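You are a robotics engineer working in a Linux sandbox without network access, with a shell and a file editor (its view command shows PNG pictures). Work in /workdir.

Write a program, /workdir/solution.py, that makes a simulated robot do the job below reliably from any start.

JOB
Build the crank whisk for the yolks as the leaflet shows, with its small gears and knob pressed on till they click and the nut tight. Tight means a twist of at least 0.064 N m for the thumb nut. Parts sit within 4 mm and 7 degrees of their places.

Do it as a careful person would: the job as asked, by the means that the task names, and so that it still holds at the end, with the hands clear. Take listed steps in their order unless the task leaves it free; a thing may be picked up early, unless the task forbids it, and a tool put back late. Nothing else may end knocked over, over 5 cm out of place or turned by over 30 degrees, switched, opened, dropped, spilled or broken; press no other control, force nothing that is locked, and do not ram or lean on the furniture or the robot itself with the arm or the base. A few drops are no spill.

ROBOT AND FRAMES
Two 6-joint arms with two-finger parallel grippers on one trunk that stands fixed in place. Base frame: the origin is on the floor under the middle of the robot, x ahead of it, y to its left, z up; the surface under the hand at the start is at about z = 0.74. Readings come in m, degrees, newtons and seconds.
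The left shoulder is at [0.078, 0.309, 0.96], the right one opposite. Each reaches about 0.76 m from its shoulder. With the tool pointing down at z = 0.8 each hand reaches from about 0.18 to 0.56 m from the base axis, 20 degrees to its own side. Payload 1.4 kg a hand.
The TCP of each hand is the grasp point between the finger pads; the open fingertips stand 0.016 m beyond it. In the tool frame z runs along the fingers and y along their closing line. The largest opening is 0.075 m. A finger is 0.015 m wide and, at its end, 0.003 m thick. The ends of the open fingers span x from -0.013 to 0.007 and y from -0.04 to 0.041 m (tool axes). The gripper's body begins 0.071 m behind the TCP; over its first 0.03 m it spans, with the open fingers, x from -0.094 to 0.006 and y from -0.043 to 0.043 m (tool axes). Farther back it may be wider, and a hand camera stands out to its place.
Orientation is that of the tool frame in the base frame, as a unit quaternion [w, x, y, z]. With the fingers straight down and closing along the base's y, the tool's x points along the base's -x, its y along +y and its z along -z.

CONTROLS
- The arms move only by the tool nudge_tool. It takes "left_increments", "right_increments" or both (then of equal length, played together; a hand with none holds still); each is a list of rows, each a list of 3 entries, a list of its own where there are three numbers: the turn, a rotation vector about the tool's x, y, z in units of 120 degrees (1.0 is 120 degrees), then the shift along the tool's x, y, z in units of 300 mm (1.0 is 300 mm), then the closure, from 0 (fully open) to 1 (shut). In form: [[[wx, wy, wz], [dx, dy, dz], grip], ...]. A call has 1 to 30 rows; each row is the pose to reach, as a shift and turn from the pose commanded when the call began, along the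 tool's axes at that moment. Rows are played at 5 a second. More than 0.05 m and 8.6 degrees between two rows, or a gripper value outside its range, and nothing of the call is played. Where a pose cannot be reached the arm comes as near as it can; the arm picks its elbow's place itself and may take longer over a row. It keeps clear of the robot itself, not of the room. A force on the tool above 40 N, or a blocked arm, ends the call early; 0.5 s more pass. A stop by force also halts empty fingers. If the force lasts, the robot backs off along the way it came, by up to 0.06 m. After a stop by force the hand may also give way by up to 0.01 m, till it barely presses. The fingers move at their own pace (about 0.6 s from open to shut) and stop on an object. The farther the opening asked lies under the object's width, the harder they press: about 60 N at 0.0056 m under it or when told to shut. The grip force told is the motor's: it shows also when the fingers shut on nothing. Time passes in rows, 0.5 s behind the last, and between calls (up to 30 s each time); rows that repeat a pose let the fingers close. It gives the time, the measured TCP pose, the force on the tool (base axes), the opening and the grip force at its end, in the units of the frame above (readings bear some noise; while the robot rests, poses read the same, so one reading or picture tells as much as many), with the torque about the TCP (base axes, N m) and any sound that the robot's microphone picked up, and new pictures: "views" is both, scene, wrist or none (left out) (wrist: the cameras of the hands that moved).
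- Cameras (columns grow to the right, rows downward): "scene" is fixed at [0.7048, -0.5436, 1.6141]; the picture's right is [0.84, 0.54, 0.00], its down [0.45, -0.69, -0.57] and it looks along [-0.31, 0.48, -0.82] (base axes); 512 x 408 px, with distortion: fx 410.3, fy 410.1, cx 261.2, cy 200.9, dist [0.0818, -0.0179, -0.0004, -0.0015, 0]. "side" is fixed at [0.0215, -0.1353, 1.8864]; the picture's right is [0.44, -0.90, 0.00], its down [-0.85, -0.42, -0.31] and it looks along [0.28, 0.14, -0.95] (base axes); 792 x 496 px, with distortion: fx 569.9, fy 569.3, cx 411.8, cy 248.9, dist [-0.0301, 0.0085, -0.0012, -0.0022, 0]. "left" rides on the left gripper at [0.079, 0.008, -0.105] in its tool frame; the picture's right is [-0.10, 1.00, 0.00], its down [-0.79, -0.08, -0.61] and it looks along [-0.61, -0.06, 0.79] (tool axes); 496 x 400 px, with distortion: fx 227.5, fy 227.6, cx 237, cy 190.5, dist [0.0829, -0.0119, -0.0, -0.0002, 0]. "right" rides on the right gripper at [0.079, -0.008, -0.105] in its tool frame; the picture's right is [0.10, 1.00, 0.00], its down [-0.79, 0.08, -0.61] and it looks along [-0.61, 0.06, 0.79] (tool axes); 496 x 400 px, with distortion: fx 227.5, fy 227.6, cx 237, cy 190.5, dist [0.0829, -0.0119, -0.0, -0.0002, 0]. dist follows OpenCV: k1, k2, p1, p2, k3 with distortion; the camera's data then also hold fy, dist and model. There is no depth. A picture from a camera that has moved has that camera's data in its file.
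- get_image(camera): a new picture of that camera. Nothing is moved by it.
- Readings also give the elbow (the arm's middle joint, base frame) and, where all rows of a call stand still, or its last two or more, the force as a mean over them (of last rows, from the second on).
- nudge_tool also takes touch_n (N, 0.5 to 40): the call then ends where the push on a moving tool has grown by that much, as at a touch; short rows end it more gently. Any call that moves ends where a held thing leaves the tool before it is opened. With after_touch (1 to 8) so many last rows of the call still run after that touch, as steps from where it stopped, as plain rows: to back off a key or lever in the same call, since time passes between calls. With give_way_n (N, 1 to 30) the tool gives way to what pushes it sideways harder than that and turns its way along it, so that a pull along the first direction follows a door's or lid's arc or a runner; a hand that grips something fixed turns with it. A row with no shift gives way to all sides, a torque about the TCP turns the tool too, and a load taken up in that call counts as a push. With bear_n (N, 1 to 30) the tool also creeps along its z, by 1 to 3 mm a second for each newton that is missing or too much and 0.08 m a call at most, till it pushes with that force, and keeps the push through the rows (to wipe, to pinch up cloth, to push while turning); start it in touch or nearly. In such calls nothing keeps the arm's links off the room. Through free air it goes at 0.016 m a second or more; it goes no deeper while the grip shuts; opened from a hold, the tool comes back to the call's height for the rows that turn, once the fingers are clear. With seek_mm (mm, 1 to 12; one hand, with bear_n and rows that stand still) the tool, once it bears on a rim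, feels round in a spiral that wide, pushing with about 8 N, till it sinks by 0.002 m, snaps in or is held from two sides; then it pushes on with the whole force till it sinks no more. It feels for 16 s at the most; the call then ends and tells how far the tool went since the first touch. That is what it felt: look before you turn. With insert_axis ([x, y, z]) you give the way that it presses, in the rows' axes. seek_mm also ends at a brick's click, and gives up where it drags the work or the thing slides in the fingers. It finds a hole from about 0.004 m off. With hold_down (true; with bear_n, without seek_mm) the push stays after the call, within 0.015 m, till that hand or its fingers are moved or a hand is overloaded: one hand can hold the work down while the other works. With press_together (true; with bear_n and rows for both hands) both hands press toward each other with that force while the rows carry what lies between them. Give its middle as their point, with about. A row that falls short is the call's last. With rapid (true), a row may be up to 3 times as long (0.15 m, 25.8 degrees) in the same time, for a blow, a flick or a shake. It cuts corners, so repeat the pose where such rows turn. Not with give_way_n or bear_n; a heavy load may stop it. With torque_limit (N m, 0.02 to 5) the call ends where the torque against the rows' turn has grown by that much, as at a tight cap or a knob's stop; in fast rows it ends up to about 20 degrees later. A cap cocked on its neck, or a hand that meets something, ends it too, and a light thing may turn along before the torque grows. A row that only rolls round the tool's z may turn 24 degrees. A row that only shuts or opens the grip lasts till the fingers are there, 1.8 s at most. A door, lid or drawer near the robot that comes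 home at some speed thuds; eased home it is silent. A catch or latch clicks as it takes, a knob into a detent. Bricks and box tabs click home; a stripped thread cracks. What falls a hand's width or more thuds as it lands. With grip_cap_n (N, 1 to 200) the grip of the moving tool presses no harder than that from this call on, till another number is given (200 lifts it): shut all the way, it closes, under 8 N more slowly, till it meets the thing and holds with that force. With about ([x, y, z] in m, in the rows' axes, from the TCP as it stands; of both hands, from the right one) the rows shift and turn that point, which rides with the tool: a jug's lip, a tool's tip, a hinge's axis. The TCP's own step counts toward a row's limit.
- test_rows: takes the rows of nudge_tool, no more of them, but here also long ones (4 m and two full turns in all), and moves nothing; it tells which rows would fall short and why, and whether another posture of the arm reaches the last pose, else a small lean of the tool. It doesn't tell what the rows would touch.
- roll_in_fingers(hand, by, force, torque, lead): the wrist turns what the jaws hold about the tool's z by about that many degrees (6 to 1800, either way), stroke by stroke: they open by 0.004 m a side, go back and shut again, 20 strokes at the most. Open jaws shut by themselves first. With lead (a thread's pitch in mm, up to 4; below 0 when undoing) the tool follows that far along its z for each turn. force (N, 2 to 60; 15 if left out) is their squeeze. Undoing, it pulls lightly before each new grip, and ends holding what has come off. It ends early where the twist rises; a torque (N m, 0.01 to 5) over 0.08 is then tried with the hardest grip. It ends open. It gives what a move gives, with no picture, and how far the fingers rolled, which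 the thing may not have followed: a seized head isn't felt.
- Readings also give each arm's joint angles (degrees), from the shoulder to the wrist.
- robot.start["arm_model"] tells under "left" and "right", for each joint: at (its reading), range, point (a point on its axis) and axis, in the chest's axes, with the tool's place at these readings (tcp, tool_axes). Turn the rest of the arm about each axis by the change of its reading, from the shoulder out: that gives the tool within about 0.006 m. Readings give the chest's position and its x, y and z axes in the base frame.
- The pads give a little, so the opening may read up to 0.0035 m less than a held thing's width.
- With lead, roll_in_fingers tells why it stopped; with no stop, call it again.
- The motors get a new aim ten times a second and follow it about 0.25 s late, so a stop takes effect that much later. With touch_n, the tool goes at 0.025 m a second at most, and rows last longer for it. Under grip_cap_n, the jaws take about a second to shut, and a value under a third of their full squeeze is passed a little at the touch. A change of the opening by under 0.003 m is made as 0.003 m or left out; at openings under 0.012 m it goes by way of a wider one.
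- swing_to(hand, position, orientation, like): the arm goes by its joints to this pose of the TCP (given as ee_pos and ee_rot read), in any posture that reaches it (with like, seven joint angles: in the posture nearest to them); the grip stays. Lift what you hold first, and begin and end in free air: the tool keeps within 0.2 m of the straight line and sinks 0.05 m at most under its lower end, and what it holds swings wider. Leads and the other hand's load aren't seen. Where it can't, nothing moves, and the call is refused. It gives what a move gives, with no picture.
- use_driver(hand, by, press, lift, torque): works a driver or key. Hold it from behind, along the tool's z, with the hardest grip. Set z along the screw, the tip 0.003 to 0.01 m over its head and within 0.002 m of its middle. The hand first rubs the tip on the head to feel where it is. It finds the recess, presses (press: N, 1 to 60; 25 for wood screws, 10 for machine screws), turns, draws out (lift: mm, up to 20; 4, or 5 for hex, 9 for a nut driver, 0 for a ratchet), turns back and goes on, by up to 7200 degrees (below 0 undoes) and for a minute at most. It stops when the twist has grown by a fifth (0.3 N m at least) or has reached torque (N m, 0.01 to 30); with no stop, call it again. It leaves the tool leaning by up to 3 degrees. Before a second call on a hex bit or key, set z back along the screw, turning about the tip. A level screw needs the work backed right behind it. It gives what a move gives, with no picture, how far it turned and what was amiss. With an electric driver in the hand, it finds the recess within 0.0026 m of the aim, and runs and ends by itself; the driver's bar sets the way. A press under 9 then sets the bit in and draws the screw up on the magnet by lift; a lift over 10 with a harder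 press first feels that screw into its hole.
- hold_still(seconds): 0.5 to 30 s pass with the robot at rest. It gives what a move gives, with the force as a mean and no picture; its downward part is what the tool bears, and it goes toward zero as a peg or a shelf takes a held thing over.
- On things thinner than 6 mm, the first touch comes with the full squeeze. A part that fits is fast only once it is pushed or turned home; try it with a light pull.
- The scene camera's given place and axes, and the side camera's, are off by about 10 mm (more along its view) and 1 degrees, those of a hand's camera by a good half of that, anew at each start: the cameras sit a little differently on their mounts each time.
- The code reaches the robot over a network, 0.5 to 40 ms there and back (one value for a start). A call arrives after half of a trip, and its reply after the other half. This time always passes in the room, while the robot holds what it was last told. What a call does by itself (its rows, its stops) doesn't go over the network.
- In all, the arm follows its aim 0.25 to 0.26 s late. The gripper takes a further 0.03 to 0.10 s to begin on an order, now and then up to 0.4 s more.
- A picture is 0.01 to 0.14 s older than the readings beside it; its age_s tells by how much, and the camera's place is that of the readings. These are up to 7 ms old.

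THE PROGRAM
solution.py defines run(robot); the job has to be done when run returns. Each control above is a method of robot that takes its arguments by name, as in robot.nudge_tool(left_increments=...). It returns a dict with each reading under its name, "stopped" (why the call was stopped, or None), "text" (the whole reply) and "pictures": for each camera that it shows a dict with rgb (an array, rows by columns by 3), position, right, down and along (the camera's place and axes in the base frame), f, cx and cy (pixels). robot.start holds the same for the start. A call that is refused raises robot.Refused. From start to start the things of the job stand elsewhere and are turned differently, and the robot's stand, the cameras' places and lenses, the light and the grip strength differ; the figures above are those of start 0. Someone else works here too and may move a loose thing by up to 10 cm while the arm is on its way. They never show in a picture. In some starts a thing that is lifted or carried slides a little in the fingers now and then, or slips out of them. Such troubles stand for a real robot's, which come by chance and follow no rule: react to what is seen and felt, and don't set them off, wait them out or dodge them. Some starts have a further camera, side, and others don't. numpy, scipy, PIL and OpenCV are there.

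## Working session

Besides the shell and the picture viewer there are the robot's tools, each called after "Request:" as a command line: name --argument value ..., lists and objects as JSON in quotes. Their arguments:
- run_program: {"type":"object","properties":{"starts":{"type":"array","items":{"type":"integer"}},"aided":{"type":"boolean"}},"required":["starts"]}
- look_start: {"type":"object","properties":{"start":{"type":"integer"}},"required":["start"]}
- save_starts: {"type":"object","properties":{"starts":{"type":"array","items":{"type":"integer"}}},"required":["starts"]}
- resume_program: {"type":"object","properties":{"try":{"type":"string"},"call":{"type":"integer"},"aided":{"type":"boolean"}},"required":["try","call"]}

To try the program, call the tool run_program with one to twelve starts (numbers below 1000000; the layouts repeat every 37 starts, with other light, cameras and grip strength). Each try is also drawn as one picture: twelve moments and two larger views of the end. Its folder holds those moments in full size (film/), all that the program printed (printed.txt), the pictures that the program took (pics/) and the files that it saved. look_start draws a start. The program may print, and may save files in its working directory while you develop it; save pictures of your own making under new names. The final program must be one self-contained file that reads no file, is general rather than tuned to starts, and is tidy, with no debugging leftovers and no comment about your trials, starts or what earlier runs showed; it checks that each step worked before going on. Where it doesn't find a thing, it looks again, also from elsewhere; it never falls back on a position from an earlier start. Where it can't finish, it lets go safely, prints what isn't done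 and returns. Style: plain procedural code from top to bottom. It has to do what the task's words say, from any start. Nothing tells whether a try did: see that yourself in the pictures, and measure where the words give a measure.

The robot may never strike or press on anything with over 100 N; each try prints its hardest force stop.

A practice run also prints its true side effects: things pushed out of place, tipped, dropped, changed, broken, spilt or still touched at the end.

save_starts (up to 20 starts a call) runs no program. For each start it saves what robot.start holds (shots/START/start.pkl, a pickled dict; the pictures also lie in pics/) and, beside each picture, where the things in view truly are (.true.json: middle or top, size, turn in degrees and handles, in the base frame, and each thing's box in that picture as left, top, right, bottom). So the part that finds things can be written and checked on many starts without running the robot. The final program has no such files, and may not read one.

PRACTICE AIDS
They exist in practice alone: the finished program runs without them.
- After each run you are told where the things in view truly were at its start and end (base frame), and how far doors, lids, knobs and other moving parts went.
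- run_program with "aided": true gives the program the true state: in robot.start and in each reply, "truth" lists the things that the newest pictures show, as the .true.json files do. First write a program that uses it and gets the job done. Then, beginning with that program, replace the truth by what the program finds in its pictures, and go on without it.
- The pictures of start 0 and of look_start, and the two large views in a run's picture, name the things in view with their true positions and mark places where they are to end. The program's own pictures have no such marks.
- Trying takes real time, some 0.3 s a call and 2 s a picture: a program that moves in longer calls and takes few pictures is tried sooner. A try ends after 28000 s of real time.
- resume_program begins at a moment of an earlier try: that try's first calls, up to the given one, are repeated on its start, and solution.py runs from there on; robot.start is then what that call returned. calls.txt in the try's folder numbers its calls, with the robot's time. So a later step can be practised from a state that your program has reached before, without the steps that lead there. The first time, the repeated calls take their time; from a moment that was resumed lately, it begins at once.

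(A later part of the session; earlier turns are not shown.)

```bash
cd /workdir && cat src/f_find.py
```

```text
MAP_STEP = 0.002
TABLE_WIDTH = 1.22
WHOLE_AREA = (0.1, -0.75), (0.95, 0.95)


def bare_colour(view):
    """The colour of the greyish ground in a picture, as logarithms, or None if too little of it shows."""
    grid = shift_grid(0.5, 0.01, [TABLE]) + view["camera"][:3, 3] * (1, 1, 0)
    pixels = project(view, grid[on_table(grid)])
    colour = np.log(sample(view["rgb"], pixels[sample(view["clear"], pixels) > 0.99]) + 8.0)
    tint = colour - colour.mean(-1, keepdims=True)
    bare = (np.abs(tint).max(-1) < 0.2) & (np.abs(tint[:, 1]) < 0.06) & (colour.mean(-1) > np.log(60))
    return np.median(colour[bare], 0) if bare.sum() > 150 else None


def table_colour(view):
    """The table's colour in a picture: its camera's usual one, as light as it is there."""
    if "white" not in view:
        usual, seen = ARMS[view["hand"]]["white"], bare_colour(view)
        view["white"] = usual if seen is None else usual + (seen - usual).mean()
    return view["white"]


def shades(view, pixels):
    """Redness, blueness and lightness at pixels, all against the table's."""
    c = np.log(sample(view["rgb"], pixels) + 8.0) - table_colour(view)
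    return np.stack([c[..., 0] - c[..., 1], c[..., 2] - c[..., 1], c.mean(-1)], -1)


def unexplained(view):
    """1 where a picture shows neither the gripper nor a known thing, the boards' tops aside."""
    mask = cv2.erode(view["clear"], np.ones((7, 7)))
    for thing in WORLD["things"]:
        for solid in HULLS[thing["kind"]][thing["kind"] in BOARDS:]:
            points = place(thing["pose"], surface([solid], 0.012))
            points = points[(points - view["camera"][:3, 3]) @ view["camera"][:3, 2] > 0.03]
            if len(points):
                outline = cv2.convexHull(np.clip(project(view, points), -3000, 3000).astype(np.int32))
                cv2.polylines(cv2.fillConvexPoly(mask, outline, 0), [outline], True, 0, 6)
    return mask


def table_map(views, low, high, rise=0.0):
    """Pictures blended at some height over the ground: the cells' places, their shades, and how much the
    pictures differ there in fine detail, as they do where something stands out."""
    xs, ys = (np.arange(a, b, MAP_STEP) for a, b in zip(low, high))
    grid = np.stack(np.broadcast_arrays(xs[:, None], ys[None], 0.0), -1)
    grid[..., 2] = level_at(grid) + rise
    total, weights = np.zeros(grid.shape[:2] + (5,)), np.full(grid.shape[:2], 1e-6)
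    for view in views:
        d = grid - view["camera"][:3, 3]
        length = np.linalg.norm(d, axis=-1)
        near = (length < 0.55) & (d @ view["camera"][:3, 2] > 0.5 * length)
        if near.any():
            pixels = project(view, grid[near])
            weight = (sample(unexplained(view), pixels) > 0.99) * (d[near][:, 2] / length[near] ** 3) ** 2
            grey = np.log(view["rgb"].mean(-1).astype(np.float32) + 20)
            fine = np.clip(sample(cv2.GaussianBlur(grey, (0, 0), 0.7) - cv2.GaussianBlur(grey, (0, 0), 2), pixels) / 0.06, -1, 1)
            total[near] += np.c_[shades(view, pixels), fine, fine ** 2] * weight[:, None]
            weights[near] += weight
    total = (total / weights[..., None]).astype(np.float32)
    return dict(grid=grid, shades=total[..., :3], relief=total[..., 4] - total[..., 3] ** 2, seen=weights > 1)


def likeness(chart, shade, tolerance):
    return np.exp(-(((chart["shades"] - shade) * (1, 1, 0.4)) ** 2).sum(-1) / tolerance ** 2).astype(np.float32) * chart["seen"]


def on_table(points, margin=0.0):
    front, right, left = WORLD["table"]
    x, y = points[..., 0], points[..., 1]
    return (x > front + margin) & (y > right + margin) & (y < left - margin)


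def find_table(chart):
    """The table's front edge and its two sides; the wall stands at the left one."""
    x, y = chart["grid"][:, 0, 0], chart["grid"][0, :, 1]
    grey = (np.abs(chart["shades"][..., :2]).max(-1) < 0.09) & (chart["shades"][..., 2] > -0.4) & chart["seen"]
    front = x[np.argmax(gaussian_filter1d(grey[:, (y > -0.3) & (y < 0.5)].mean(1), 1) > 0.45)]
    band = (x > front + 0.02) & (x < front + 0.35)
    share = (grey[band].sum(0) + 1) / (chart["seen"][band].sum(0) + 4)
    right = y[np.convolve(share, np.ones(round(TABLE_WIDTH / MAP_STEP)), "valid").argmax()]
    WORLD["table"] = front, right, right + TABLE_WIDTH


def best_place(chart, merit, weights, yaws):
    """The place and turn at which a pattern of weights gathers most of a map."""
    axis = np.arange(-115, 116) * MAP_STEP
    offsets = np.stack(np.broadcast_arrays(axis[:, None], axis[None]), -1)
    best = (-np.inf,)
    for yaw in yaws:
        pattern = weights(*np.moveaxis(offsets @ yaw_turn(yaw)[:2, :2], -1, 0)).astype(np.float32)
        gain = cv2.filter2D(merit, -1, pattern / np.abs(pattern).sum(), borderType=cv2.BORDER_CONSTANT)
        best = max(best, (gain.max(), yaw, gain.argmax()))
    return best[0], frame(yaw_turn(best[1]), np.r_[chart["grid"].reshape(-1, 3)[best[2], :2], TABLE])


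def views_of(views, point, count=5, farthest=0.45):
    """The nearest pictures that show a point."""
    around = point + shift_grid(0.015, 0.015)
    ranked = []
    for k, view in enumerate(views):
        d = point - view["camera"][:3, 3]
        share = sample(view["clear"], project(view, around)).mean()
        if share > 0.5 and 0.5 * np.linalg.norm(d) < d @ view["camera"][:3, 2] and np.linalg.norm(d) < farthest:
            ranked.append((np.linalg.norm(d) / share, k))
    return [views[k] for _, k in sorted(ranked)[:count]]


def find_furniture(chart, views):
    """The two boards, the wooden one with its pegs toward the robot, and the leaflet."""
    table = on_table(chart["grid"])
    for kind, shade in zip(BOARDS, ((-0.2, -0.12, -0.04), (0.24, -0.13, -0.33))):
        half = SHAPES[kind][0]["outline"].max(0)
        share, pose = best_place(chart, likeness(chart, shade, 0.15) * table,
                                 lambda u, v: (np.abs(u) < half[0]) & (np.abs(v) < half[1]), range(-180, 0, 2))
        if share > 0.15:
            pose = fit_pose(SHAPES[kind], pose, views_of(views, pose[:3, 3], 8), [8, 8, 0.01, 0.01, 0.01, 3],
                            reaches=(8, 5, 3, 2))
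            WORLD["things"].append(dict(kind=kind, pose=pose))
    share, pose = best_place(chart, likeness(chart, (0.05, -0.14, 0.05), 0.08) * table,
                             lambda u, v: (np.abs(u) < 0.21) * (np.abs(v) < 0.025) * np.sign(v), np.arange(-115, -64, 1.5))
    if share > 0.05:
        WORLD["things"].append(dict(kind="leaflet", pose=pose @ frame(turn([np.radians(72), 0, 0]))))


def find_room(views):
    """The table and what furniture is on it."""
    WORLD.update(things=[], table=(0.3, -0.35, 0.55))
    for hand in SIDE:
        colours = [bare_colour(view) for view in views if view["hand"] == hand]
        ARMS[hand]["white"] = np.median([colour for colour in colours if colour is not None], 0)
    chart = table_map(views, *WHOLE_AREA, 0.01)
    find_table(chart)
    find_furniture(chart, views)


def level_at(points, inset=0.0):
    """The height of the table or of a board under points."""
    levels = np.full(points.shape[:-1], TABLE)
    for thing in WORLD["things"]:
        if thing["kind"] in BOARDS:
            flat = place(inverse(thing["pose"]), points)[..., :2]
            levels[(np.abs(flat) < SHAPES[thing["kind"]][0]["outline"].max(0) - inset).all(-1)] = TABLE + 0.01
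    return levels


def spot_of(kind, pose):
    return place(pose, np.array(KINDS[kind]["spot"]) / 1000)


def set_down(kind, R, spot):
    """The pose of a part so turned, with its middle over spot, that just touches what is under it."""
    pose = frame(R, spot - R @ KINDS[kind]["spot"] / 1000)
    points = place(pose, SKINS[kind][::3])
    return shifted(pose, UP * (level_at(points, 0.002) - points[:, 2]).max())


def spins(kind):
    return [yaw_turn(spin) for spin in np.arange(0, KINDS[kind]["repeat"] - 0.1, KINDS[kind]["yaw_step"])]


def covers_near(point, but=None):
    """The shapes that may hide something at a point."""
    return [(SHAPES[t["kind"]], t["pose"]) for t in WORLD["things"] if t is not but and t["kind"] != "leaflet"
            and np.linalg.norm(t["pose"][:2, 3] - point[:2]) < (0.25 if t["kind"] in BOARDS else 0.13)]


def polish(kind, pose, views, covers):
    """Fit a loose part closely, given that it lies on something. Returns the trust in its pose, and that pose."""
    solids = SHAPES[kind]
    pose = fit_pose(solids, pose, views, [3, 3, 3, 6, 6, 6], covers)
    even = np.ptp(level_at(place(pose, SKINS[kind]))) == 0
    tilt = angle_between(pose[:3, 2], UP)
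    lean = min((rest - tilt for rest in KINDS[kind]["rests"]), key=abs)
    lying = abs(lean) < (14 if even else 3)
    R = turn(unit(np.cross(UP, pose[:3, 2]) + 1e-9) * np.radians(lean * lying)) @ pose[:3, :3]
    spot = spot_of(kind, pose)
    rise = spot_of(kind, set_down(kind, R, spot))[2] - spot[2]
    sight = unit(views[0]["camera"][:3, 3] - spot)
    if even or abs(rise) > 0.002:
        pose = set_down(kind, R, spot + sight * rise / max(sight[2], 0.5))
    sway = (0.1 if abs(R[2, 2]) > 0.99 else 2) if lying else 4
    pose = fit_pose(solids, pose, views, [3, 3, 0.1 if even else 0.7, sway, sway, 6], covers, (3, 2, 1.5))
    return trust(kind, pose, views, covers), pose


def locate(kind, views, spot, reach, rests, covers):
    """The best pose of a part whose middle is within reach of spot. Returns the trust in it, and that pose."""
    solids, best = SHAPES[kind], (-1.0, None)
    uneven = np.ptp(level_at(spot + shift_grid(np.ptp(SKINS[kind], axis=0).max() / 2 + reach, 0.005))) > 0
    lean = (4 if kind in ("bowl", "lid", "cover") else 11) if uneven else 2
    for tilt in rests:
        tipped = turn([0, np.radians(tilt), 0])
        turns = [yaw_turn(yaw) @ tipped for yaw in range(0, 360, 8 if kind == "beater" else 20)]
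        poses = [set_down(kind, R, spot) for R in (turns if tilt % 180 else tipped @ spins(kind))]
        if uneven:
            poses = [shifted(pose, UP * (TABLE - place(pose, SKINS[kind][::3])[:, 2].min())) for pose in poses]
        ranked = search_pose(solids, poses, views[:4], shift_grid(reach, 0.0025, (0, 0.005, 0.01) if uneven else (0,)), 1.5)
        for _, pose in ranked[:3 + 2 * uneven]:
            for _ in range(1 + uneven):
                pose = hunt_pose(solids, pose, views, [2, 2, 2 if uneven else 0.5, lean, lean, 4], covers, spot_of(kind, pose))
                if KINDS[kind]["repeat"] < 360:
                    pose = search_pose(solids, pose @ frame(spins(kind)), views, shift_grid(0.001, 0.001), 0.0)[0][1]
            best = max(best, polish(kind, pose, views, covers), key=lambda entry: entry[0])
    return best


def patches(chart, kind):
    """Places in a map that look like a kind of part, likeliest first."""
    spec, grid = KINDS[kind], chart["grid"]
    if kind == "cover":
        radii = np.hypot(*np.mgrid[-9:10, -9:10]) * MAP_STEP
        ring, hole = (cv2.filter2D(chart["shades"][..., 2], -1, mask / mask.sum())
                      for mask in ((radii > 0.012) & (radii < 0.017), radii < 0.009))
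        merit = np.clip(np.minimum(ring + 0.1, ring - hole), 0, 1) * 2
    elif spec["shade"]:
        merit = likeness(chart, spec["shade"], 0.13 + 0.19 * np.linalg.norm(spec["shade"][:2]))
    else:
        steps = cv2.morphologyEx(grid[..., 2], cv2.MORPH_GRADIENT, np.ones((4, 4))) > 0
        merit = 3 * chart["relief"] * np.where(steps, 0.25, 1)
    merit = cv2.GaussianBlur(merit * on_table(grid, 0.008), (0, 0), spec["size"] / 1000 / MAP_STEP)
    peaks = (merit == cv2.dilate(merit, np.ones((17, 17)))) & (merit > 0.1)
    return grid[peaks][np.argsort(-merit[peaks])]


def shade_of(kind, pose, views):
    """The middle shade of a part's outer faces in pictures."""
    solids = [solid for solid in SHAPES[kind] if not solid["clear"]]
    points = place(pose, surface(solids, 0.004))
    seen = []
    for view in views:
        pixels = project(view, points)
        seen.append(shades(view, pixels)[sample(view["clear"], pixels) > 0.99])
    return np.median(np.concatenate(seen + [np.zeros((1, 3))]), 0)


def overlap(a, b):
    """The share of one thing's surface that lies at or in another."""
    near = cKDTree(place(b["pose"], SKINS[b["kind"]])).query(place(a["pose"], SKINS[a["kind"]][::3]), distance_upper_bound=0.004)
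    return np.isfinite(near[0]).mean()


def missing_kinds():
    known = [thing["kind"] for thing in WORLD["things"]]
    return [kind for kind, spec in KINDS.items() for _ in range(spec["count"] - known.count(kind))]


def admit(fit, least):
    """Add a find to the known things if it is missing, well borne out, and lies in no other part."""
    parts = [thing for thing in WORLD["things"] if thing["kind"] in KINDS]
    if fit["kind"] not in missing_kinds() or fit["trust"] < least or any(overlap(fit, part) > 0.3 for part in parts):
        return False
    WORLD["things"].append(fit)
    return True


def shown(kind, pose, views, covers=()):
    """How well pictures show a part's edges: about 1 or more where it truly is."""
    return support(SHAPES[kind], pose, views, covers) / KINDS[kind]["support"]


def trust(kind, pose, views, covers):
    """How far the edges and the colour in pictures bear a part out: about 1 or more where it truly is."""
    usual = KINDS[kind]["shade"] or (0, 0, 0)
    off = np.linalg.norm((shade_of(kind, pose, views) - usual) * (1, 1, 0.3 * bool(KINDS[kind]["shade"])))
    edges = shown(kind, pose, views, covers)
    if kind == "beater":
        edges = min(edges, support(SHAPES[kind][1:], pose, views, covers) / 0.3)
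    return edges / (1 + (off / (0.3 + 0.55 * np.linalg.norm(usual[:2]))) ** 4)


def find_parts(views, low, high):
    """Look in an area for the parts that are missing, and add what is found to the known things."""
    for kinds in [[kind] for kind in KINDS if KINDS[kind]["shade"]] + [[kind for kind in KINDS if not KINDS[kind]["shade"]]]:
        count, fits = sum(map(missing_kinds().count, kinds)), []
        if not count:
            continue
        chart = table_map(views, low, high, {"cover": 0.033, "beater": 0.0}.get(kinds[0], 0.008))
        for spot in patches(chart, kinds[0])[:2 * count + 3]:
            near = [dict(view, fields={}) for view in views_of(views, spot)]
            for kind in kinds:
                if kind in missing_kinds() and len(near) > 1:
                    reach = 0.01 if KINDS[kind]["size"] < 7 else 0.025 if KINDS[kind]["shade"] else 0.033
                    score, pose = locate(kind, near, spot, reach, KINDS[kind]["rests"], covers_near(spot))
                    doubts = sum(k == kind and np.linalg.norm(at - spot_of(kind, pose)) < 0.02 for k, at in WORLD["doubted"])
                    fits.append(dict(kind=kind, pose=pose, trust=score * 0.8 ** doubts))
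                    if admit(fits[-1], 1.0):
                        break
        WORLD.setdefault("fits", {})[kinds[0]] = [(f["kind"][0]+'%.2f'%(f["trust"])) for f in fits]  #dev
        for fit in sorted(fits, key=lambda entry: -entry["trust"]):
            admit(fit, 0.55)
```

```bash
cd /workdir && cat src/h_grip.py src/j_seat.py
```

```text
# How each part is gripped and fitted, in kg, mm and degrees. width: between the pads; stretches: heights where the
# pads may touch; lean: how far the fingers may point off its axis; round: whether its turn is of no matter;
# tip: how far it may lean when let go and still come to rest as meant; rise: from how high over its seat it is
# lowered; entry: the height where it begins to fit closely; rest: the height where it stays till pressed or turned.
HANDLING = {
    "bowl": dict(mass=0.44, width=5.5, stretches=[(72, 89)], lean=36, round=False, tip=0, rise=40, entry=0, rest=0),
    "beater": dict(mass=0.02, width=5.3, stretches=[(72, 97), (2, 18)], lean=126, round=True, tip=0, rise=92, entry=19, rest=0),
    "lid": dict(mass=0.16, width=9.6, stretches=[(30, 68)], lean=72, round=False, tip=0, rise=45, entry=25, rest=0),
    "small gear": dict(mass=0.005, width=23, stretches=[(0.5, 10)], lean=114, round=True, tip=40, rise=30, entry=10, rest=0.5),
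    "drive gear": dict(mass=0.04, width=20.5, stretches=[(11, 36)], lean=96, round=True, tip=36, rise=80, entry=64, rest=0),
    "cover": dict(mass=0.06, width=34, stretches=[(22, 35)], lean=72, round=False, tip=0, rise=76, entry=18, rest=0),
    "crank": dict(mass=0.03, width=30, stretches=[(0.5, 15.5)], lean=72, round=False, tip=0, rise=42, entry=16, rest=0),
    "nut": dict(mass=0.01, width=24.6, stretches=[(3, 14.9)], lean=102, round=True, tip=40, rise=30, entry=12, rest=5.5),
    "knob": dict(mass=0.01, width=24.6, stretches=[(21, 33)], lean=114, round=True, tip=0, rise=36, entry=17, rest=1),
}
HOVER = 0.045
TIP = np.array([0.0005, 0, 0.016])
NUT_PUSH = 8.0
NUT_TWIST = 0.14
THREAD, PITCH = 2160, 0.001


def opening(kind):
    """How wide the fingers open to take a part or to let it go."""
    return {"bowl": 0.03, "beater": 0.02}.get(kind, HANDLING[kind]["width"] / 1000 + 0.012)


def grasp_table(kind):
    """Tool poses in a part's frame, by way of holding and by turn round the part, with their costs."""
    spec = HANDLING[kind]
    if "grasps" in spec:
        return spec["grasps"]
    poses, costs = [], []
    for low, high in spec["stretches"]:
        line = np.arange(low, high, 0.5)[:, None] * UP / 1000
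        for lean in range(-spec["lean"], spec["lean"] + 1, 6):
            R = tool_turn(0, lean)
            for station in np.linspace(low + 1, high - 1, 4):
                for depth in (3, 6, 10):
                    M = frame(R, (station * UP - R @ (-depth / 6, 0, 15.3 - depth)) / 1000)
                    x, _, z = 1000 * place(inverse(M), line).T
                    contact = 0.5 * ((z < 14.5) & (z > -10) & (x < 5.3) & (x > np.maximum(0.94 * z - 17.8, -12))).sum()
                    if contact >= 4:
                        poses.append(M)
                        costs.append(8 / min(contact, 14) + (lean / 60) ** 2 + 3 / depth * abs(R[0, 2]))
    if kind == "bowl":
        poses = frame(turn([-0.142, 0, 0]), (0, 0.0558, 0)) @ poses
    axis = np.r_[POST if kind in ("lid", "cover") else (0, 0), 0] / 1000
    poses = frame(turn(np.radians(np.arange(0, 360, 10))[:, None] * UP), axis) @ np.array(poses)[:, None]
    tried, rooms = poses[:, :1] if spec["round"] or kind == "bowl" else poses, []
    for balls in (hand_balls(opening(kind)), hand_balls(spec["width"] / 1000 + 0.005)):
        centres = balls[:, :3] @ np.swapaxes(tried[..., :3, :3], -1, -2) + tried[..., None, :3, 3]
        rooms.append(1000 * (cKDTree(SKINS[kind]).query(centres, distance_upper_bound=0.04)[0] - balls[:, 3]).min(-1))
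    costs = np.array(costs)[:, None] + np.where(np.min(rooms, 0) > 1, 1.5 / np.clip(rooms[0], 1, 5), np.inf) + np.zeros(36)
    usable = np.isfinite(costs).any(1)
    spec["grasps"] = poses[usable], costs[usable]
    return spec["grasps"]


def levelled(kind, pose):
    """A round part's pose, spun about its axis so that its y lies level."""
    if not HANDLING[kind]["round"] or abs(pose[2, 2]) > 0.999:
        return pose
    return pose @ frame(yaw_turn(heading(pose[2, :2])))


def pose_costs(hand, poses, gap, rise, tree):
    """What it costs to lower the tool by rise into each of some poses: the less room and reach to spare, the more."""
    costs = np.full(len(poses), np.inf)
    low, high = rough_joints(hand, poses), rough_joints(hand, shifted(poses, UP * rise))
    margin = np.minimum(joint_margin(low), joint_margin(high) + 1)
    good = np.flatnonzero(margin > 2.5)
    good = good[np.minimum(body_room(hand, low[good]), body_room(hand, high[good])) > 0]
    good = good[ball_room(*arm_balls(hand, low[good]), tree, 0.01) > 0.005]
    room, balls = np.full(len(poses), 0.008), hand_balls(gap)
    for height in (0, 0.008, 0.02, 0.04):
        room[good] = np.minimum(room[good], hand_room(shifted(poses[good], UP * height), balls, tree, 0.008))
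        good = good[room[good] > 0.0004]
    costs[good] = 6 / (margin[good] - 1.5) + 2.5 / (1000 * room[good] + 0.6)
    return costs


def grasp_costs(hand, thing, pose, rise, partner=None):
    """The cost of each grasp of a thing at some pose; partner's costs tell which ways of holding are of use."""
    kind = thing["kind"]
    grasps, own = grasp_table(kind)
    poses, costs = levelled(kind, pose) @ grasps, np.full(own.shape, np.inf)
    wanted = np.isfinite(own) & (poses[..., 2, 2] < 0.05) & (np.abs(poses[..., 2, 1]) < 0.55)
    if partner is not None:
        wanted &= np.isfinite(partner.min(1, keepdims=True) if HANDLING[kind]["round"] else partner)
    if wanted.any():
        costs[wanted] = pose_costs(hand, poses[wanted], opening(kind), rise, obstacles(thing))
        costs[wanted] += 4 * poses[wanted][:, 2, 1] ** 2
    return costs


def cheapest(kind, taking, leaving):
    """The cost and the index of the best grasp for taking a part at one place and leaving it at another."""
    total = grasp_table(kind)[1] + taking + (leaving.min(1, keepdims=True) if HANDLING[kind]["round"] else leaving)
    return total.min(), np.unravel_index(total.argmin(), total.shape)


def clutter(*but):
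    """A search tree, in plan, of all that stands on the table and the boards."""
    points = obstacles(*but).data
    return cKDTree(points[points[:, 2] > level_at(points, -0.001) + 0.003, :2])


def reach_of(hand, points):
    return np.linalg.norm((points - shoulder(hand))[..., :2], axis=-1)


def even_cells(radius, step=0.015):
    """Places on the table or on a board with level ground all round them."""
    cells = table_cells(step)
    cells = cells[on_table(cells, radius + 0.025)]
    levels = level_at(cells[:, None] + shift_grid(radius, radius / 4))
    cells[:, 2] = levels[:, 0]
    return cells[np.ptp(levels, axis=1) == 0]


def resting_places(hand, then, thing, count=3):
    """A few free places for a thing, handy for one hand and then for the next: its pose at rest in each,
    and the poses in which it may be let go there, with their extra costs."""
    kind, spec, random = thing["kind"], HANDLING[thing["kind"]], WORLD["random"]
    radius = 0.068 if kind in ("lid", "cover") else 0.055 if kind in ("beater", "crank", "drive gear") else 0.035
    cells, tree = even_cells(radius), clutter(thing)
    room = tree.query(cells[:, :2])[0] - radius
    cost = (np.maximum(reach_of(hand, cells) - 0.45, 0) + 1.3 * np.maximum(reach_of(then, cells) - 0.42, 0)
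            + 2 * np.maximum(0.32 - cells[:, 0], 0) + 2 * np.maximum(0.07 - room, 0) + 0.02 * random.random(len(cells)))
    cost[room < 0.005] = np.inf
    upright = KINDS[kind]["rests"][0] == 0
    toppled = upright and thing["pose"][2, 2] < 0.6
    for _ in range(count):
        if not np.isfinite(cost).any():
            return
        spot = cells[cost.argmin()]
        cost[np.linalg.norm(cells - spot, axis=1) < 0.07] = np.inf
        yaws = np.arange(0, 360, 72) + 72 * random.random()
        tilts = [t for t in KINDS[kind]["rests"] if 0 < t < 170 and (toppled or not upright)] + [0] * upright
        for tilt in tilts:
            for yaw in yaws[:1] if spec["round"] and not tilt else yaws:
                rest = set_down(kind, yaw_turn(yaw) @ turn([0, np.radians(tilt), 0]), spot)
                releases = [(0, rest)]
                if toppled and not tilt:
                    releases += [(2 * share, set_down(kind, yaw_turn(y) @ turn([0, np.radians(share * spec["tip"]), 0]), spot))
                                 for y in yaws for share in (0.5, 1)]
                if tree.query(place(rest, SKINS[kind][::5])[:, :2])[0].min() > 0.012:
                    yield rest, releases


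def plan_grasp(thing, seat):
    """Choose a hand and a grasp to bring a thing to its seat, or first to a handier place, which is then given too."""
    kind, random = thing["kind"], WORLD["random"]
    grasps, rise = grasp_table(kind)[0], HANDLING[kind]["rise"] / 1000
    takes = {hand: grasp_costs(hand, thing, thing["pose"], HOVER) for hand in SIDE}
    seats = {hand: grasp_costs(hand, thing, seat, rise) for hand in SIDE}
    failures = WORLD["failures"]
    for hand in SIDE:
        takes[hand] += 0.5 * min(failures, 4) * (random.random((len(grasps), 1)) + random.random(36))
        if kind == "nut":
            lean, arc = np.degrees(np.arccos(-grasps[:, 0, 2, 2].round(4))), 10 * np.isfinite(seats[hand]).sum(1)
            seats[hand] += np.where((lean < 40) & (arc >= 60), 6 * (lean > 1) + lean / 6 + 300 / (arc + 1) - 1.5, np.inf)[:, None]
    options = [cheapest(kind, takes[hand], seats[hand]) + (hand, None) for hand in SIDE]
    direct = min(option[0] for option in options)  #dev
    hand, then = (min(SIDE, key=lambda h: (costs[h] + grasp_table(kind)[1]).min()) for costs in (takes, seats))
    for enough, count in ((7 + failures, 3), (22, 12)):
        if min(option[0] for option in options) < enough:
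            break
        for rest, releases in resting_places(hand, then, thing, count):
            later = min(cheapest(kind, grasp_costs(h, thing, rest, HOVER, seats[h]), seats[h])[0] for h in SIDE)
            for extra, release in releases:
                cost, index = cheapest(kind, takes[hand], grasp_costs(hand, thing, release, HOVER, takes[hand]))
                options.append((0.4 * cost + extra + min(later, 30) + 1 + 2 * thing.get("shifts", 0), index, hand, release))
    cost, index, hand, release = min(options, key=lambda option: option[0])
    if np.isinf(cost):
        raise Trouble(f"no way to take the {kind}")
    grasp = inverse(thing["pose"]) @ levelled(kind, thing["pose"]) @ grasps[index]
    note("plan", kind, hand, "direct", direct, "cost", cost, "lean", round(np.degrees(np.arctan2(grasps[index[0], 0, 0, 2], -grasps[index[0], 0, 2, 2]))), "take", takes[hand][index], "own", grasp_table(kind)[1][index], "stage" if release is not None else "")  #dev
    return hand, grasp, release


def whisk_places(bowl):
    """Places for the bowl in which both hands can work on it freely, the best first, and no two much alike."""
    cells, tree = even_cells(0.064), clutter(bowl)
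    cells = cells[tree.query(cells[:, :2])[0] > 0.082]
    poses = np.array([bowl["pose"]] + [frame(yaw_turn(yaw), cell) for cell in cells for yaw in range(0, 360, 30)])
    posts = (poses @ np.r_[np.array(POST) / 1000, 0, 1])[:, :3]
    handles = (poses @ (-0.115, 0, 0, 1))[:, :3]
    left, right = reach_of("left", posts), reach_of("right", posts)
    cost = (6 * np.maximum(np.minimum(left, right) - 0.41, 0) + 1.5 * np.maximum(right - 0.45, 0)
            + np.maximum(left - 0.47, 0) + 3 * np.maximum(0.33 - poses[:, 0, 3], 0)
            + 3 * np.maximum(0.12 - tree.query(poses[:, :2, 3])[0], 0) + np.maximum(0.1 - tree.query(handles[:, :2])[0], 0)
            + 0.15 * np.linalg.norm(poses[:, :3, 3] - bowl["pose"][:3, 3], axis=1) + 0.2 * (np.arange(len(poses)) > 0))
    for _ in range(min(25, len(poses))):
        best = cost.argmin()
        yield cost[best], poses[best]
        cost[(np.linalg.norm(handles - handles[best], axis=1) < 0.06) & (np.linalg.norm(posts - posts[best], axis=1) < 0.04)] += 0.1
        cost[best] = np.inf


def taking_cost(thing, others):
    """The cost of the best grasp of a loose part among some other things, 15 at the most."""
    things, WORLD["things"] = WORLD["things"], others
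    cost = min((grasp_costs(hand, thing, thing["pose"], HOVER) + grasp_table(thing["kind"])[1]).min() for hand in SIDE)
    WORLD["things"] = things
    return min(cost, 15)


def hindrance(bowl, pose):
    """How much harder the whisk, built in some pose, makes it to take the parts near it."""
    others, total = [thing for thing in WORLD["things"] if thing is not bowl], 0.0
    whisk = [dict(kind="bowl", pose=pose), dict(kind="lid", pose=shifted(pose, UP * 0.078))]
    for thing in others:
        if thing["kind"] in HANDLING and np.linalg.norm((thing["pose"] - pose)[:2, 3]) < 0.26:
            cost = taking_cost(thing, others + whisk[:1 if thing["kind"] in ("beater", "lid") else 2])
            if cost > 5:
                total += max(cost - max(taking_cost(thing, others), 5), 0)
    return total


def plan_bowl(bowl):
    """The hand, the grasp and the new pose for moving the bowl, or None if it may stay."""
    takes = {hand: grasp_costs(hand, bowl, bowl["pose"], HOVER) for hand in SIDE}
    best, plan = np.inf, None
    for cost, pose in whisk_places(bowl):
        if cost > best - 0.03:
            break
        option = None
        if not np.array_equal(pose, bowl["pose"]):
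            effort, index, hand = min(cheapest("bowl", takes[h], grasp_costs(h, bowl, pose, HOVER, takes[h])) + (h,) for h in SIDE)
            if effort > 6:
                continue
            option = hand, grasp_table("bowl")[0][index], pose
        base = cost  #dev
        cost += 0.05 * hindrance(bowl, pose)
        note("  place", base, cost, pose[:2, 3], heading(pose[:2, 0]))  #dev
        if cost < best:
            best, plan = cost, option
    return plan


def in_mm(x, y, z, yaw=0.0):
    return frame(yaw_turn(yaw), np.array([x, y, z]) / 1000)


def built(kind=None):
    """The parts that are in their seats; these alone have a level, the height at which they belong."""
    return [thing for thing in WORLD["things"] if "level" in thing and kind in (None, thing["kind"])]


def move_whisk(base, pose):
    """Note that one part of the whisk stands in a new pose, and all the others with it."""
    change = pose @ inverse(base["pose"])
    for thing in [base] if base["kind"] == "crank" else built():
        thing["pose"] = pose if thing is base else change @ thing["pose"]


def sight_base(base, views):
    """Fit a part of the whisk anew, and correct each camera's place by it. Returns how well it shows."""
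    solids, covers = SHAPES[base["kind"]], covers_near(base["pose"][:3, 3], base)
    before = base["pose"]  #dev
    upright = frame(yaw_turn(heading(base["pose"][:2, 0])), np.r_[base["pose"][:2, 3], base["level"]])
    move_whisk(base, track_pose(solids, upright, views, [2.5, 2.5, 0.05, 0.02, 0.02, 3], covers))
    shifts = []  #dev
    for view in views:
        seen = apparent_pose(solids, base["pose"], view, 1.2, 0.8, covers)
        view["camera"] = base["pose"] @ inverse(seen) @ view["camera"]
        shifts.append((1000 * (seen - base["pose"])[:3, 3]).round(1).tolist())  #dev
    note("  base", base["kind"], shown(base["kind"], base["pose"], views, covers), (twist_between(before, base["pose"]) * np.r_[[1000] * 3, [57.3] * 3])[[0, 1, 5]], shifts)  #dev
    return shown(base["kind"], base["pose"], views, covers)


def fit_hold(hand, views, doubt):
    """Fit how a hand holds its part; doubt is how many mm it may have slid. Returns how well it shows."""
    arm, back = ARMS[hand], inverse(tool(hand))
    kind, hold = arm["held"]["kind"], arm["hold"]
    solids = SHAPES[kind]
    covers = [(shape, back @ pose) for shape, pose in covers_near(tool(hand)[:3, 3], arm["held"])]
    for view in views:
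        edge_field(view)
    views = [dict(view, camera=back @ view["camera"]) for view in views]
    for _ in range(2 if doubt > 1 else 0):
        hold = hunt_pose(solids, hold, views, [doubt, 0.6, doubt, 1.5, 2 * doubt, 1.5], covers, 0.01 * UP)
        if KINDS[kind]["repeat"] < 360:
            hold = search_pose(solids, hold @ frame(spins(kind)), views, np.zeros((1, 3)), 0.0)[0][1]
    hold = track_pose(solids, hold, views, [1.5, 1.2, 1.5, 2, 3, 2], covers, 0.01 * UP)
    score = shown(kind, hold, views, covers)
    note("  hold", kind, score, twist_between(arm["hold"], hold) * np.r_[[1000] * 3, [57.3] * 3])  #dev
    arm["hold"], arm["held"]["pose"] = hold, tool(hand) @ hold
    return score


def seat_goal(hand, base, seat):
    """The tool pose that brings the held part home; a round part keeps its present turn."""
    arm = ARMS[hand]
    pose = base["pose"] @ seat
    if HANDLING[arm["held"]["kind"]]["round"]:
        pose = pose @ frame(yaw_turn(heading((inverse(pose) @ tool(hand) @ arm["hold"])[:2, 0])))
    return pose @ inverse(arm["hold"])


def seat_error(thing, base, seat):
    """How far a part is from its seat: aside and above in mm, tilted and turned in degrees."""
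    M = inverse(base["pose"] @ seat) @ thing["pose"]
    turned = 0.0 if HANDLING[thing["kind"]]["round"] else heading(M[:2, 0])
    return np.array([1000 * np.linalg.norm(M[:2, 3]), 1000 * M[2, 3], angle_between(M[:3, 2], UP), turned])


def sight_seat(hand, base, doubt):
    """Measure the whisk and the held part with both cameras. Returns how well each shows."""
    arm, watcher = ARMS[hand], OTHER[hand]
    thing = arm["held"]
    thing["pose"] = tool(hand) @ arm["hold"]
    distance = np.linalg.norm((tool(hand) - tool(watcher) @ camera_mount(watcher))[:3, 3])
    views = [look_past(hand), look_past(watcher, distance + 0.012)]
    scores = sight_base(base, views), fit_hold(hand, views, doubt)
    snap("seat " + thing["kind"], views, [(thing["kind"], thing["pose"]), (base["kind"], base["pose"])], thing["pose"][:3, 3] + UP * 0.005, 0.16 if thing["kind"] in ("lid", "cover") else 0.09)  #dev
    return scores


def find_whisk():
    """Search the table for the whisk where it no longer shows in its place. Returns how far it has moved."""
    main = (built("lid") or built("bowl"))[0]
    kind, spot = main["kind"], spot_of(main["kind"], main["pose"])
    cells = table_cells(0.03)
    views = sweep(cells[np.linalg.norm((cells - spot)[:, :2], axis=1) < 0.18] * (1, 1, 0) + spot * UP)
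    views = sorted(views, key=lambda view: np.linalg.norm(view["camera"][:3, 3] - spot))
    poses = [shifted(frame(yaw_turn(yaw), main["pose"][:3, 3]), d) for d in shift_grid(0.1, 0.04)
             for yaw in heading(main["pose"][:2, 0]) + np.arange(-40, 41, 10)]
    ranked = search_pose(SHAPES[kind], poses, views[:4], shift_grid(0.03, 0.004), 2.0)
    poses = [hunt_pose(SHAPES[kind], pose, views, [3, 3, 0.5, 0.3, 0.3, 8]) for _, pose in ranked[:5]] + [main["pose"]]
    move_whisk(main, max(poses, key=lambda pose: support(SHAPES[kind], pose, views)))
    note("find whisk", 1000 * (spot_of(kind, main["pose"]) - spot))  #dev
    sight_base(main, close_views(main))
    return np.linalg.norm(spot_of(kind, main["pose"]) - spot)


def watch(hand, goal, seat_pose):
    """Bring the other hand's camera to see the held part enter its seat, from the side."""
    arm = ARMS[hand]
    thing, spec = arm["held"], HANDLING[arm["held"]["kind"]]
    near = shifted(goal, UP * (spec["entry"] + 4) / 1000)
    points = skin_points(thing["kind"], near @ arm["hold"], 80)
    points = np.r_[points[np.argsort(points[:, 2])[:50]], [seat_pose[:3, 3] + UP * spec["entry"] / 1000] * 15]
    beside = [joints_for(hand, pose) for pose in (near, goal, shifted(goal, UP * (spec["rise"] / 1000 + 0.02)))]
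    distance = 0.14 + 0.45 * np.ptp(SKINS[thing["kind"]], axis=0).max()
    peer([OTHER[hand]], points, distance, 30, near @ camera_mount(hand), thing, beside)


def line_up(hand, base, seat):
    """Carry the held part to just over its seat, with the other hand's camera watching."""
    arm = ARMS[hand]
    kind = arm["held"]["kind"]
    rise, entry = HANDLING[kind]["rise"] / 1000, HANDLING[kind]["entry"] / 1000 + 0.004
    goal = carry_goal(hand, base["pose"] @ seat, rise)[1]
    go_to(hand, shifted(goal, UP * rise))
    watch(hand, goal, base["pose"] @ seat)
    hold = arm["hold"]
    base_shown, part_shown = sight_seat(hand, base, 2.5)
    if part_shown < 0.7:
        arm["hold"] = hold
        base_shown, part_shown = sight_seat(hand, base, 6)
    if part_shown < 0.5:
        raise Trouble(f"the {kind} does not sit right in the fingers")
    if base_shown < 0.4:
        raise Lost("the whisk is not where it was")
    goal = seat_goal(hand, base, seat)
    postures = joints_for(hand, np.array([goal, shifted(goal, UP * entry)]))
    note("  room", joint_margin(postures), 1000 * hand_room(goal[None], hand_balls(arm["gap"]), obstacles()), carry_goal(hand, base["pose"] @ seat, rise)[0])  #dev
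    if joint_margin(postures).min() < 0.5 or hand_room(goal[None], hand_balls(arm["gap"]), obstacles())[0] < -0.0025:
        raise Trouble(f"the {kind} cannot be brought home as it is held")
    if arms_apart(hand, postures).min() < 0.005:
        watch(hand, goal, base["pose"] @ seat)
    settle(hand, shifted(goal, UP * rise), 0.0015)
    if not lower(hand, goal, np.arange(entry, rise, 0.025)[::-1]):
        raise Trouble(f"something is in the way of the {kind}")


def aim(hand, base, seat):
    """Hold the part exactly over its seat, by sight."""
    arm = ARMS[hand]
    entry = UP * (HANDLING[arm["held"]["kind"]]["entry"] + 4) / 1000
    for _ in range(3):
        goal = shifted(seat_goal(hand, base, seat), entry)
        settle(hand, goal, 0.001)
        meant = goal @ arm["hold"], base["pose"]
        sight_seat(hand, base, 1)
        change = twist_between(meant[0], goal @ arm["hold"]) - twist_between(meant[1], base["pose"])
        note("  change", change * np.r_[[1000] * 3, [57.3] * 3])  #dev
        if np.linalg.norm(change[:2]) < 0.001 and np.linalg.norm(change[3:5]) < 0.02:
            break
    settle(hand, shifted(seat_goal(hand, base, seat), entry))
```

```bash
cd /workdir && cat src/k_fit.py; cat B L ed.py
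```

```text
def push_lead(hand, q, point, force):
    """How far the motors must aim beyond a posture to push down at a point with some force."""
    return -force * jacobian(hand, q, point)[2] / STIFFNESS


def press(hand, poses, point, force):
    """Pass some tool poses while the push at a point of the tool goes over to a new force."""
    arm = ARMS[hand]
    postures = joints_for(hand, np.array(poses))
    aims = np.array([q + arm["sag"] + load_lead(hand, q) + push_lead(hand, q, place(pose, point), force)
                     for q, pose in zip(postures, poses)])
    ramp = np.linspace(arm["aim"], aims[0], max(3, row_count(hand, arm["aim"], aims[0], 0.012)) + 1)[1:]
    return play_rows(hand, np.r_[ramp, aims], [arm["grip"]] * (len(ramp) + len(aims)))


def sink(hand, goal, height, rest):
    """Lower the tool in short steps from a height over a pose, till it is at rest or sticks. Returns its height."""
    target = height
    while height > rest + 0.002 and target > max(height - 0.008, rest - 0.005):
        target -= 0.004
        if move(hand, shifted(goal, UP * target), 0.002, free=False)["stopped"]:
            raise Trouble(f"the {hand} hand was stopped: {WORLD['reply']['stopped']}")
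        height = tool(hand)[2, 3] - goal[2, 3]
    note("  sink", 1000 * target, 1000 * height, 1000 * (tool(hand) - goal)[:2, 3])  #dev
    return height


def insert(hand, base, seat, spread):
    """Lower the held part into its seat. Where it meets the rim, it is tried round about, spread far off;
    where it jams, it is rocked. Returns how many mm it stays too high."""
    arm, goal = ARMS[hand], seat_goal(hand, base, seat)
    spec, foot = HANDLING[arm["held"]["kind"]], arm["hold"][:3, 3]
    entry, rest = spec["entry"] / 1000, spec["rest"] / 1000
    height = sink(hand, goal, entry + 0.004, rest)
    for angle in (0, 120, 240, 60, 180, 300):
        if height < entry - 0.003:
            break
        aside = shifted(goal, yaw_turn(angle) @ (spread, 0, 0))
        settle(hand, shifted(aside, UP * (height + 0.003)), 0.001)
        height = sink(hand, aside, height + 0.003, max(rest, entry - 0.008))
        if height < entry - 0.003:
            goal = aside
            height = sink(hand, goal, height, rest)
    for force in (3, 4, 6):
        if height > rest + 0.002:
            ring = [shifted(goal, yaw_turn(angle) @ (0.001 * force, 0, height)) for angle in range(0, 720, 60)]
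            press(hand, ring + [shifted(goal, UP * height)] * 2, foot, force)
            height = sink(hand, goal, tool(hand)[2, 3] - goal[2, 3], rest)
    press(hand, [shifted(goal, UP * max(min(height, rest + 0.01), rest))], foot, 3)
    press(hand, [shifted(goal, UP * (tool(hand) - goal)[2, 3])], foot, 0.5)
    sight_seat(hand, base, 1)
    note("insert", "error", seat_error(arm["held"], base, seat))  #dev
    return seat_error(arm["held"], base, seat)[1] - spec["rest"]


def click_home(hand, point):
    """Push down ever harder at a point of the tool, till a click is heard."""
    here = tool(hand)
    for force in (8, 13, 17, 21, 25, 29, 33, 36):
        if WORLD["clicked"] or press(hand, [here] * 2, point, force)["stopped"]:
            break
        note("  press", force, 1000 * (tool(hand) - here)[:3, 3])  #dev
        if np.linalg.norm((tool(hand) - here)[:2, 3]) > 0.012:
            break
    press(hand, [here], point, 0)


def tip_poses(point):
    """Tool poses, more or less upright, with the tips of the shut fingers at a point."""
    turns = np.array([tool_turn(yaw, lean) for lean in (0, 10, 20, 35) for yaw in range(0, 360, 15)])
    return frame(turns, point - turns @ TIP)


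def handiest(goals, *but):
    """The hand and the index of the tool pose that is best reached with shut fingers, the more upright the better."""
    costs = np.array([pose_costs(hand, goals, 0.0, 0.03, obstacles(*but)) for hand in SIDE]) + 40 * (1 + goals[:, 2, 2])
    if np.isinf(costs).all():
        raise Trouble("no finger can reach the place to push")
    hand, index = np.unravel_index(costs.argmin(), costs.shape)
    return list(SIDE)[hand], index


def tamp(thing):
    """Press a part home from above, with the tips of shut fingers."""
    goals = tip_poses(place(thing["pose"], UP * SKINS[thing["kind"]][:, 2].max()))
    hand, best = handiest(goals, thing)
    set_grip(hand, 1.0)
    go_to(hand, shifted(goals[best], UP * 0.03))
    settle(hand, shifted(goals[best], UP * 0.005))
    lower(hand, goals[best], (0, -0.002), 0.002)
    click_home(hand, TIP)
    lift(hand, 0.04)


def lid_twist():
    """How many degrees the lid stands turned on the bowl."""
    bowl, lid = built("bowl")[0], built("lid")[0]
    sight_base(lid, close_views(lid, 45))
    views, covers = close_views(bowl, 15), covers_near(bowl["pose"][:3, 3], bowl)
    bowl["pose"] = track_pose(SHAPES["bowl"], bowl["pose"], views, [1.5, 1.5, 0.5, 0.02, 0.02, 6], covers)
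    note("lid twist", heading((inverse(bowl["pose"]) @ lid["pose"])[:2, 0]), shown("bowl", bowl["pose"], views, covers), nut_truth(True))  #dev
    snap("twist", views, [("bowl", bowl["pose"]), ("lid", lid["pose"])])  #dev
    return heading((inverse(bowl["pose"]) @ lid["pose"])[:2, 0])


def square_lid():
    """Push the lid back by its handle where it has crept round on the bowl."""
    bowl, lid = built("bowl")[0], built("lid")[0]
    for pushes in range(4):
        twist = lid_twist()
        if abs(twist) < 3 + pushes:
            return
        squared = lid["pose"] @ frame(yaw_turn(-twist))
        way = np.sign(twist) * squared[:3, 1]
        ends = np.concatenate([tip_poses(place(squared, (x, 0, 0.014))) for x in (-0.118, -0.1)])
        balls = hand_balls(0.0)
        for M in ends:
            centres = place(M, balls[:, :3]) - place(M, TIP)
            M[:3, 3] -= way * (0.0107 + (centres @ way + balls[:, 3])[centres[:, 2] < 0.0105].max())
        begins = shifted(ends, -way * (0.008 + 0.125 * np.radians(abs(twist))))
        hand, best = handiest(begins)
        set_grip(hand, 1.0)
        go_to(hand, shifted(begins[best], UP * 0.03))
        if lower(hand, begins[best], (0.015, 0)):
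            move(hand, ends[best], 0.001, free=False)
            move(hand, between(ends[best], begins[best], 0.5), 0.002, free=False)
            unmoved = bowl["pose"]
            move_whisk(lid, squared)
            bowl["pose"] = unmoved
        lift(hand, 0.04)
    raise Trouble("the lid stands turned on the bowl")


def spun(pose, axis, degrees, drop=0.0):
    """A pose turned clockwise about an upright axis, and lowered."""
    R = yaw_turn(-degrees)
    return frame(R, axis - R @ axis - UP * drop) @ pose


def free_arc(hand, pose, axis):
    """How many degrees back and on the tool can turn about an upright axis."""
    ends = []
    for way in (-1, 1):
        poses = np.array([spun(pose, axis, way * angle, drop) for angle in range(5, 200, 5) for drop in (0, 0.007)])
        q = joints_for(hand, poses)
        free = (joint_margin(q) > 3) & (body_room(hand, q) > 0) & (ball_room(*arm_balls(hand, q), obstacles(), 0.01) > 0.005)
        ends.append(way * 5 * (np.cumprod(free).sum() // 2))
    return ends


def twist_felt(hand):
    """The torque against a clockwise turn, as a mean over some readings."""
    twists = []
    for _ in range(4):
        take_readings(WORLD["robot"].hold_still(seconds=0.5), hand)
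        twists.append(ARMS[hand]["twist"])
    return np.mean(twists)


def tighten(hand, start, axis, angle, drop):
    """Bear down hard, so that the lid keeps still, and twist on a little. Returns the torque felt."""
    foot = ARMS[hand]["hold"][:3, 3]
    press(hand, [spun(start, axis, angle - 0.5, drop)] * 2, foot, 2.5 * NUT_PUSH)
    for more in (0.5, 1, 1.5, 2):
        press(hand, [spun(start, axis, angle + more, drop)], foot, 2.5 * NUT_PUSH)
        twist = twist_felt(hand)
        note("  tighten", angle + more, twist, WORLD["reply"][hand + "_force"], nut_truth())  #dev
        if twist > NUT_TWIST:
            break
    press(hand, [spun(start, axis, angle, drop)], foot, 2.5 * NUT_PUSH)
    return twist


def screw_down(hand):
    """Turn the held nut stroke by stroke, pushing down to keep the whisk still, till it is tight."""
    arm = ARMS[hand]
    foot = arm["hold"][:3, 3]
    park(OTHER[hand])
    start = tool(hand)
    axis = place(start, foot) * (1, 1, 0)
    first, last = free_arc(hand, start, axis)
    if last - first < 40:
        raise Trouble("there is no room to turn the nut")
    angle, turned, stops, tight = 0.0, 0.0, 0, False
    while not tight and turned < THREAD + 1080:
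        drop = PITCH * min(turned, THREAD) / 360
        if angle > last - 4:
            press(hand, [spun(start, axis, angle, drop)], foot, 0)
            set_grip(hand, grip_for(opening("nut")))
            back = [spun(start, axis, a, drop) for a in np.r_[angle:first:-6, first]]
            drive(hand, joints_for(hand, np.array(back)), free=False)
            settle(hand, back[-1], 0.0008)
            set_grip(hand, 1.0)
            angle = first
            if not still_held(hand):
                raise Trouble("the nut is no longer on its stud")
            press(hand, [back[-1]], foot, NUT_PUSH)
        elif stops or not turned:
            press(hand, [spun(start, axis, angle, drop)], foot, NUT_PUSH)
        step = np.clip((THREAD - 30 - turned) / 24, 1, 6)
        turns = step * np.arange(1, 1 + np.clip((last - angle + 2) // step, 1, 24))
        poses = np.array([spun(start, axis, angle + t, PITCH * min(turned + t, THREAD) / 360) for t in turns])
        way = joints_for(hand, poses)
        push = np.array([push_lead(hand, q, place(M, foot), NUT_PUSH) for q, M in zip(way, poses)])
        stopped = drive(hand, way, push, free=False, rest=0, torque_limit=0.1)["stopped"]
        gained = wrap(heading(spun(start, axis, angle)[:2, 1]) - heading(tool(hand)[:2, 1]) - 60) + 60 if stopped else turns[-1]
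        note("  turn", round(turned), round(angle), round(angle + gained), arm["twist"], round(1000 * (tool(hand) - start)[2, 3], 1), stopped, nut_truth())  #dev
        angle, turned, stops = angle + gained, turned + gained, (stops + 1) * bool(stopped)
        if stopped:
            tight = tighten(hand, start, axis, angle, PITCH * min(turned, THREAD) / 360) > NUT_TWIST - 0.025 * (stops - 1)
    press(hand, [spun(start, axis, angle - 0.5, PITCH * min(turned, THREAD) / 360)], foot, 0)
    return tight
#!/bin/bash
# B run: brief of a batch
for d in $(ls -dv /workdir/runs/$1_start*); do echo "== $(basename $d) $(tail -1 $d/log.txt | cut -d']' -f1)]"; grep -h 'TROUBLE\|CRASH\|lid twist\|find whisk\|thud\|crack' $d/log.txt | sed -E "s/'attempt', //; s/'fit_part', //; s/; the commanded pose is now the measured one//; s/ \[\('beating.*//" | cut -c1-170 | head -${N:-12}; done
#!/bin/bash
# L run-glob [from-call]: show logs
for d in /workdir/runs/$1; do echo "== $(basename $d)"; awk -v n=${2:-0} '{if ($0 ~ /^\[/) {split(substr($1,2),a," "); on=(a[1]+0>=n)}; if (on) print}' $d/log.txt | sed -E 's/ +/ /g; s/\[ /[/g' | cut -c1-${W:-220}; done
def sub(f,a,b,n=1):
    f=[x for x in __import__('glob').glob(f'/workdir/src/{f}_*.py')][0] if len(f)==1 else f
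    s=open(f).read(); assert s.count(a)>=1,(f,a); open(f,'w').write(s.replace(a,b,n))
def fn(f,name,new):
    import re,glob
    f=glob.glob(f'/workdir/src/{f}_*.py')[0]; s=open(f).read()
    m=re.search(r'^def '+name+r'\(.*?(?=^\n\n^\S|\Z)',s,re.S|re.M); assert m,name
    open(f,'w').write(s[:m.start()]+new.strip('\n')+'\n'+s[m.end():])
```

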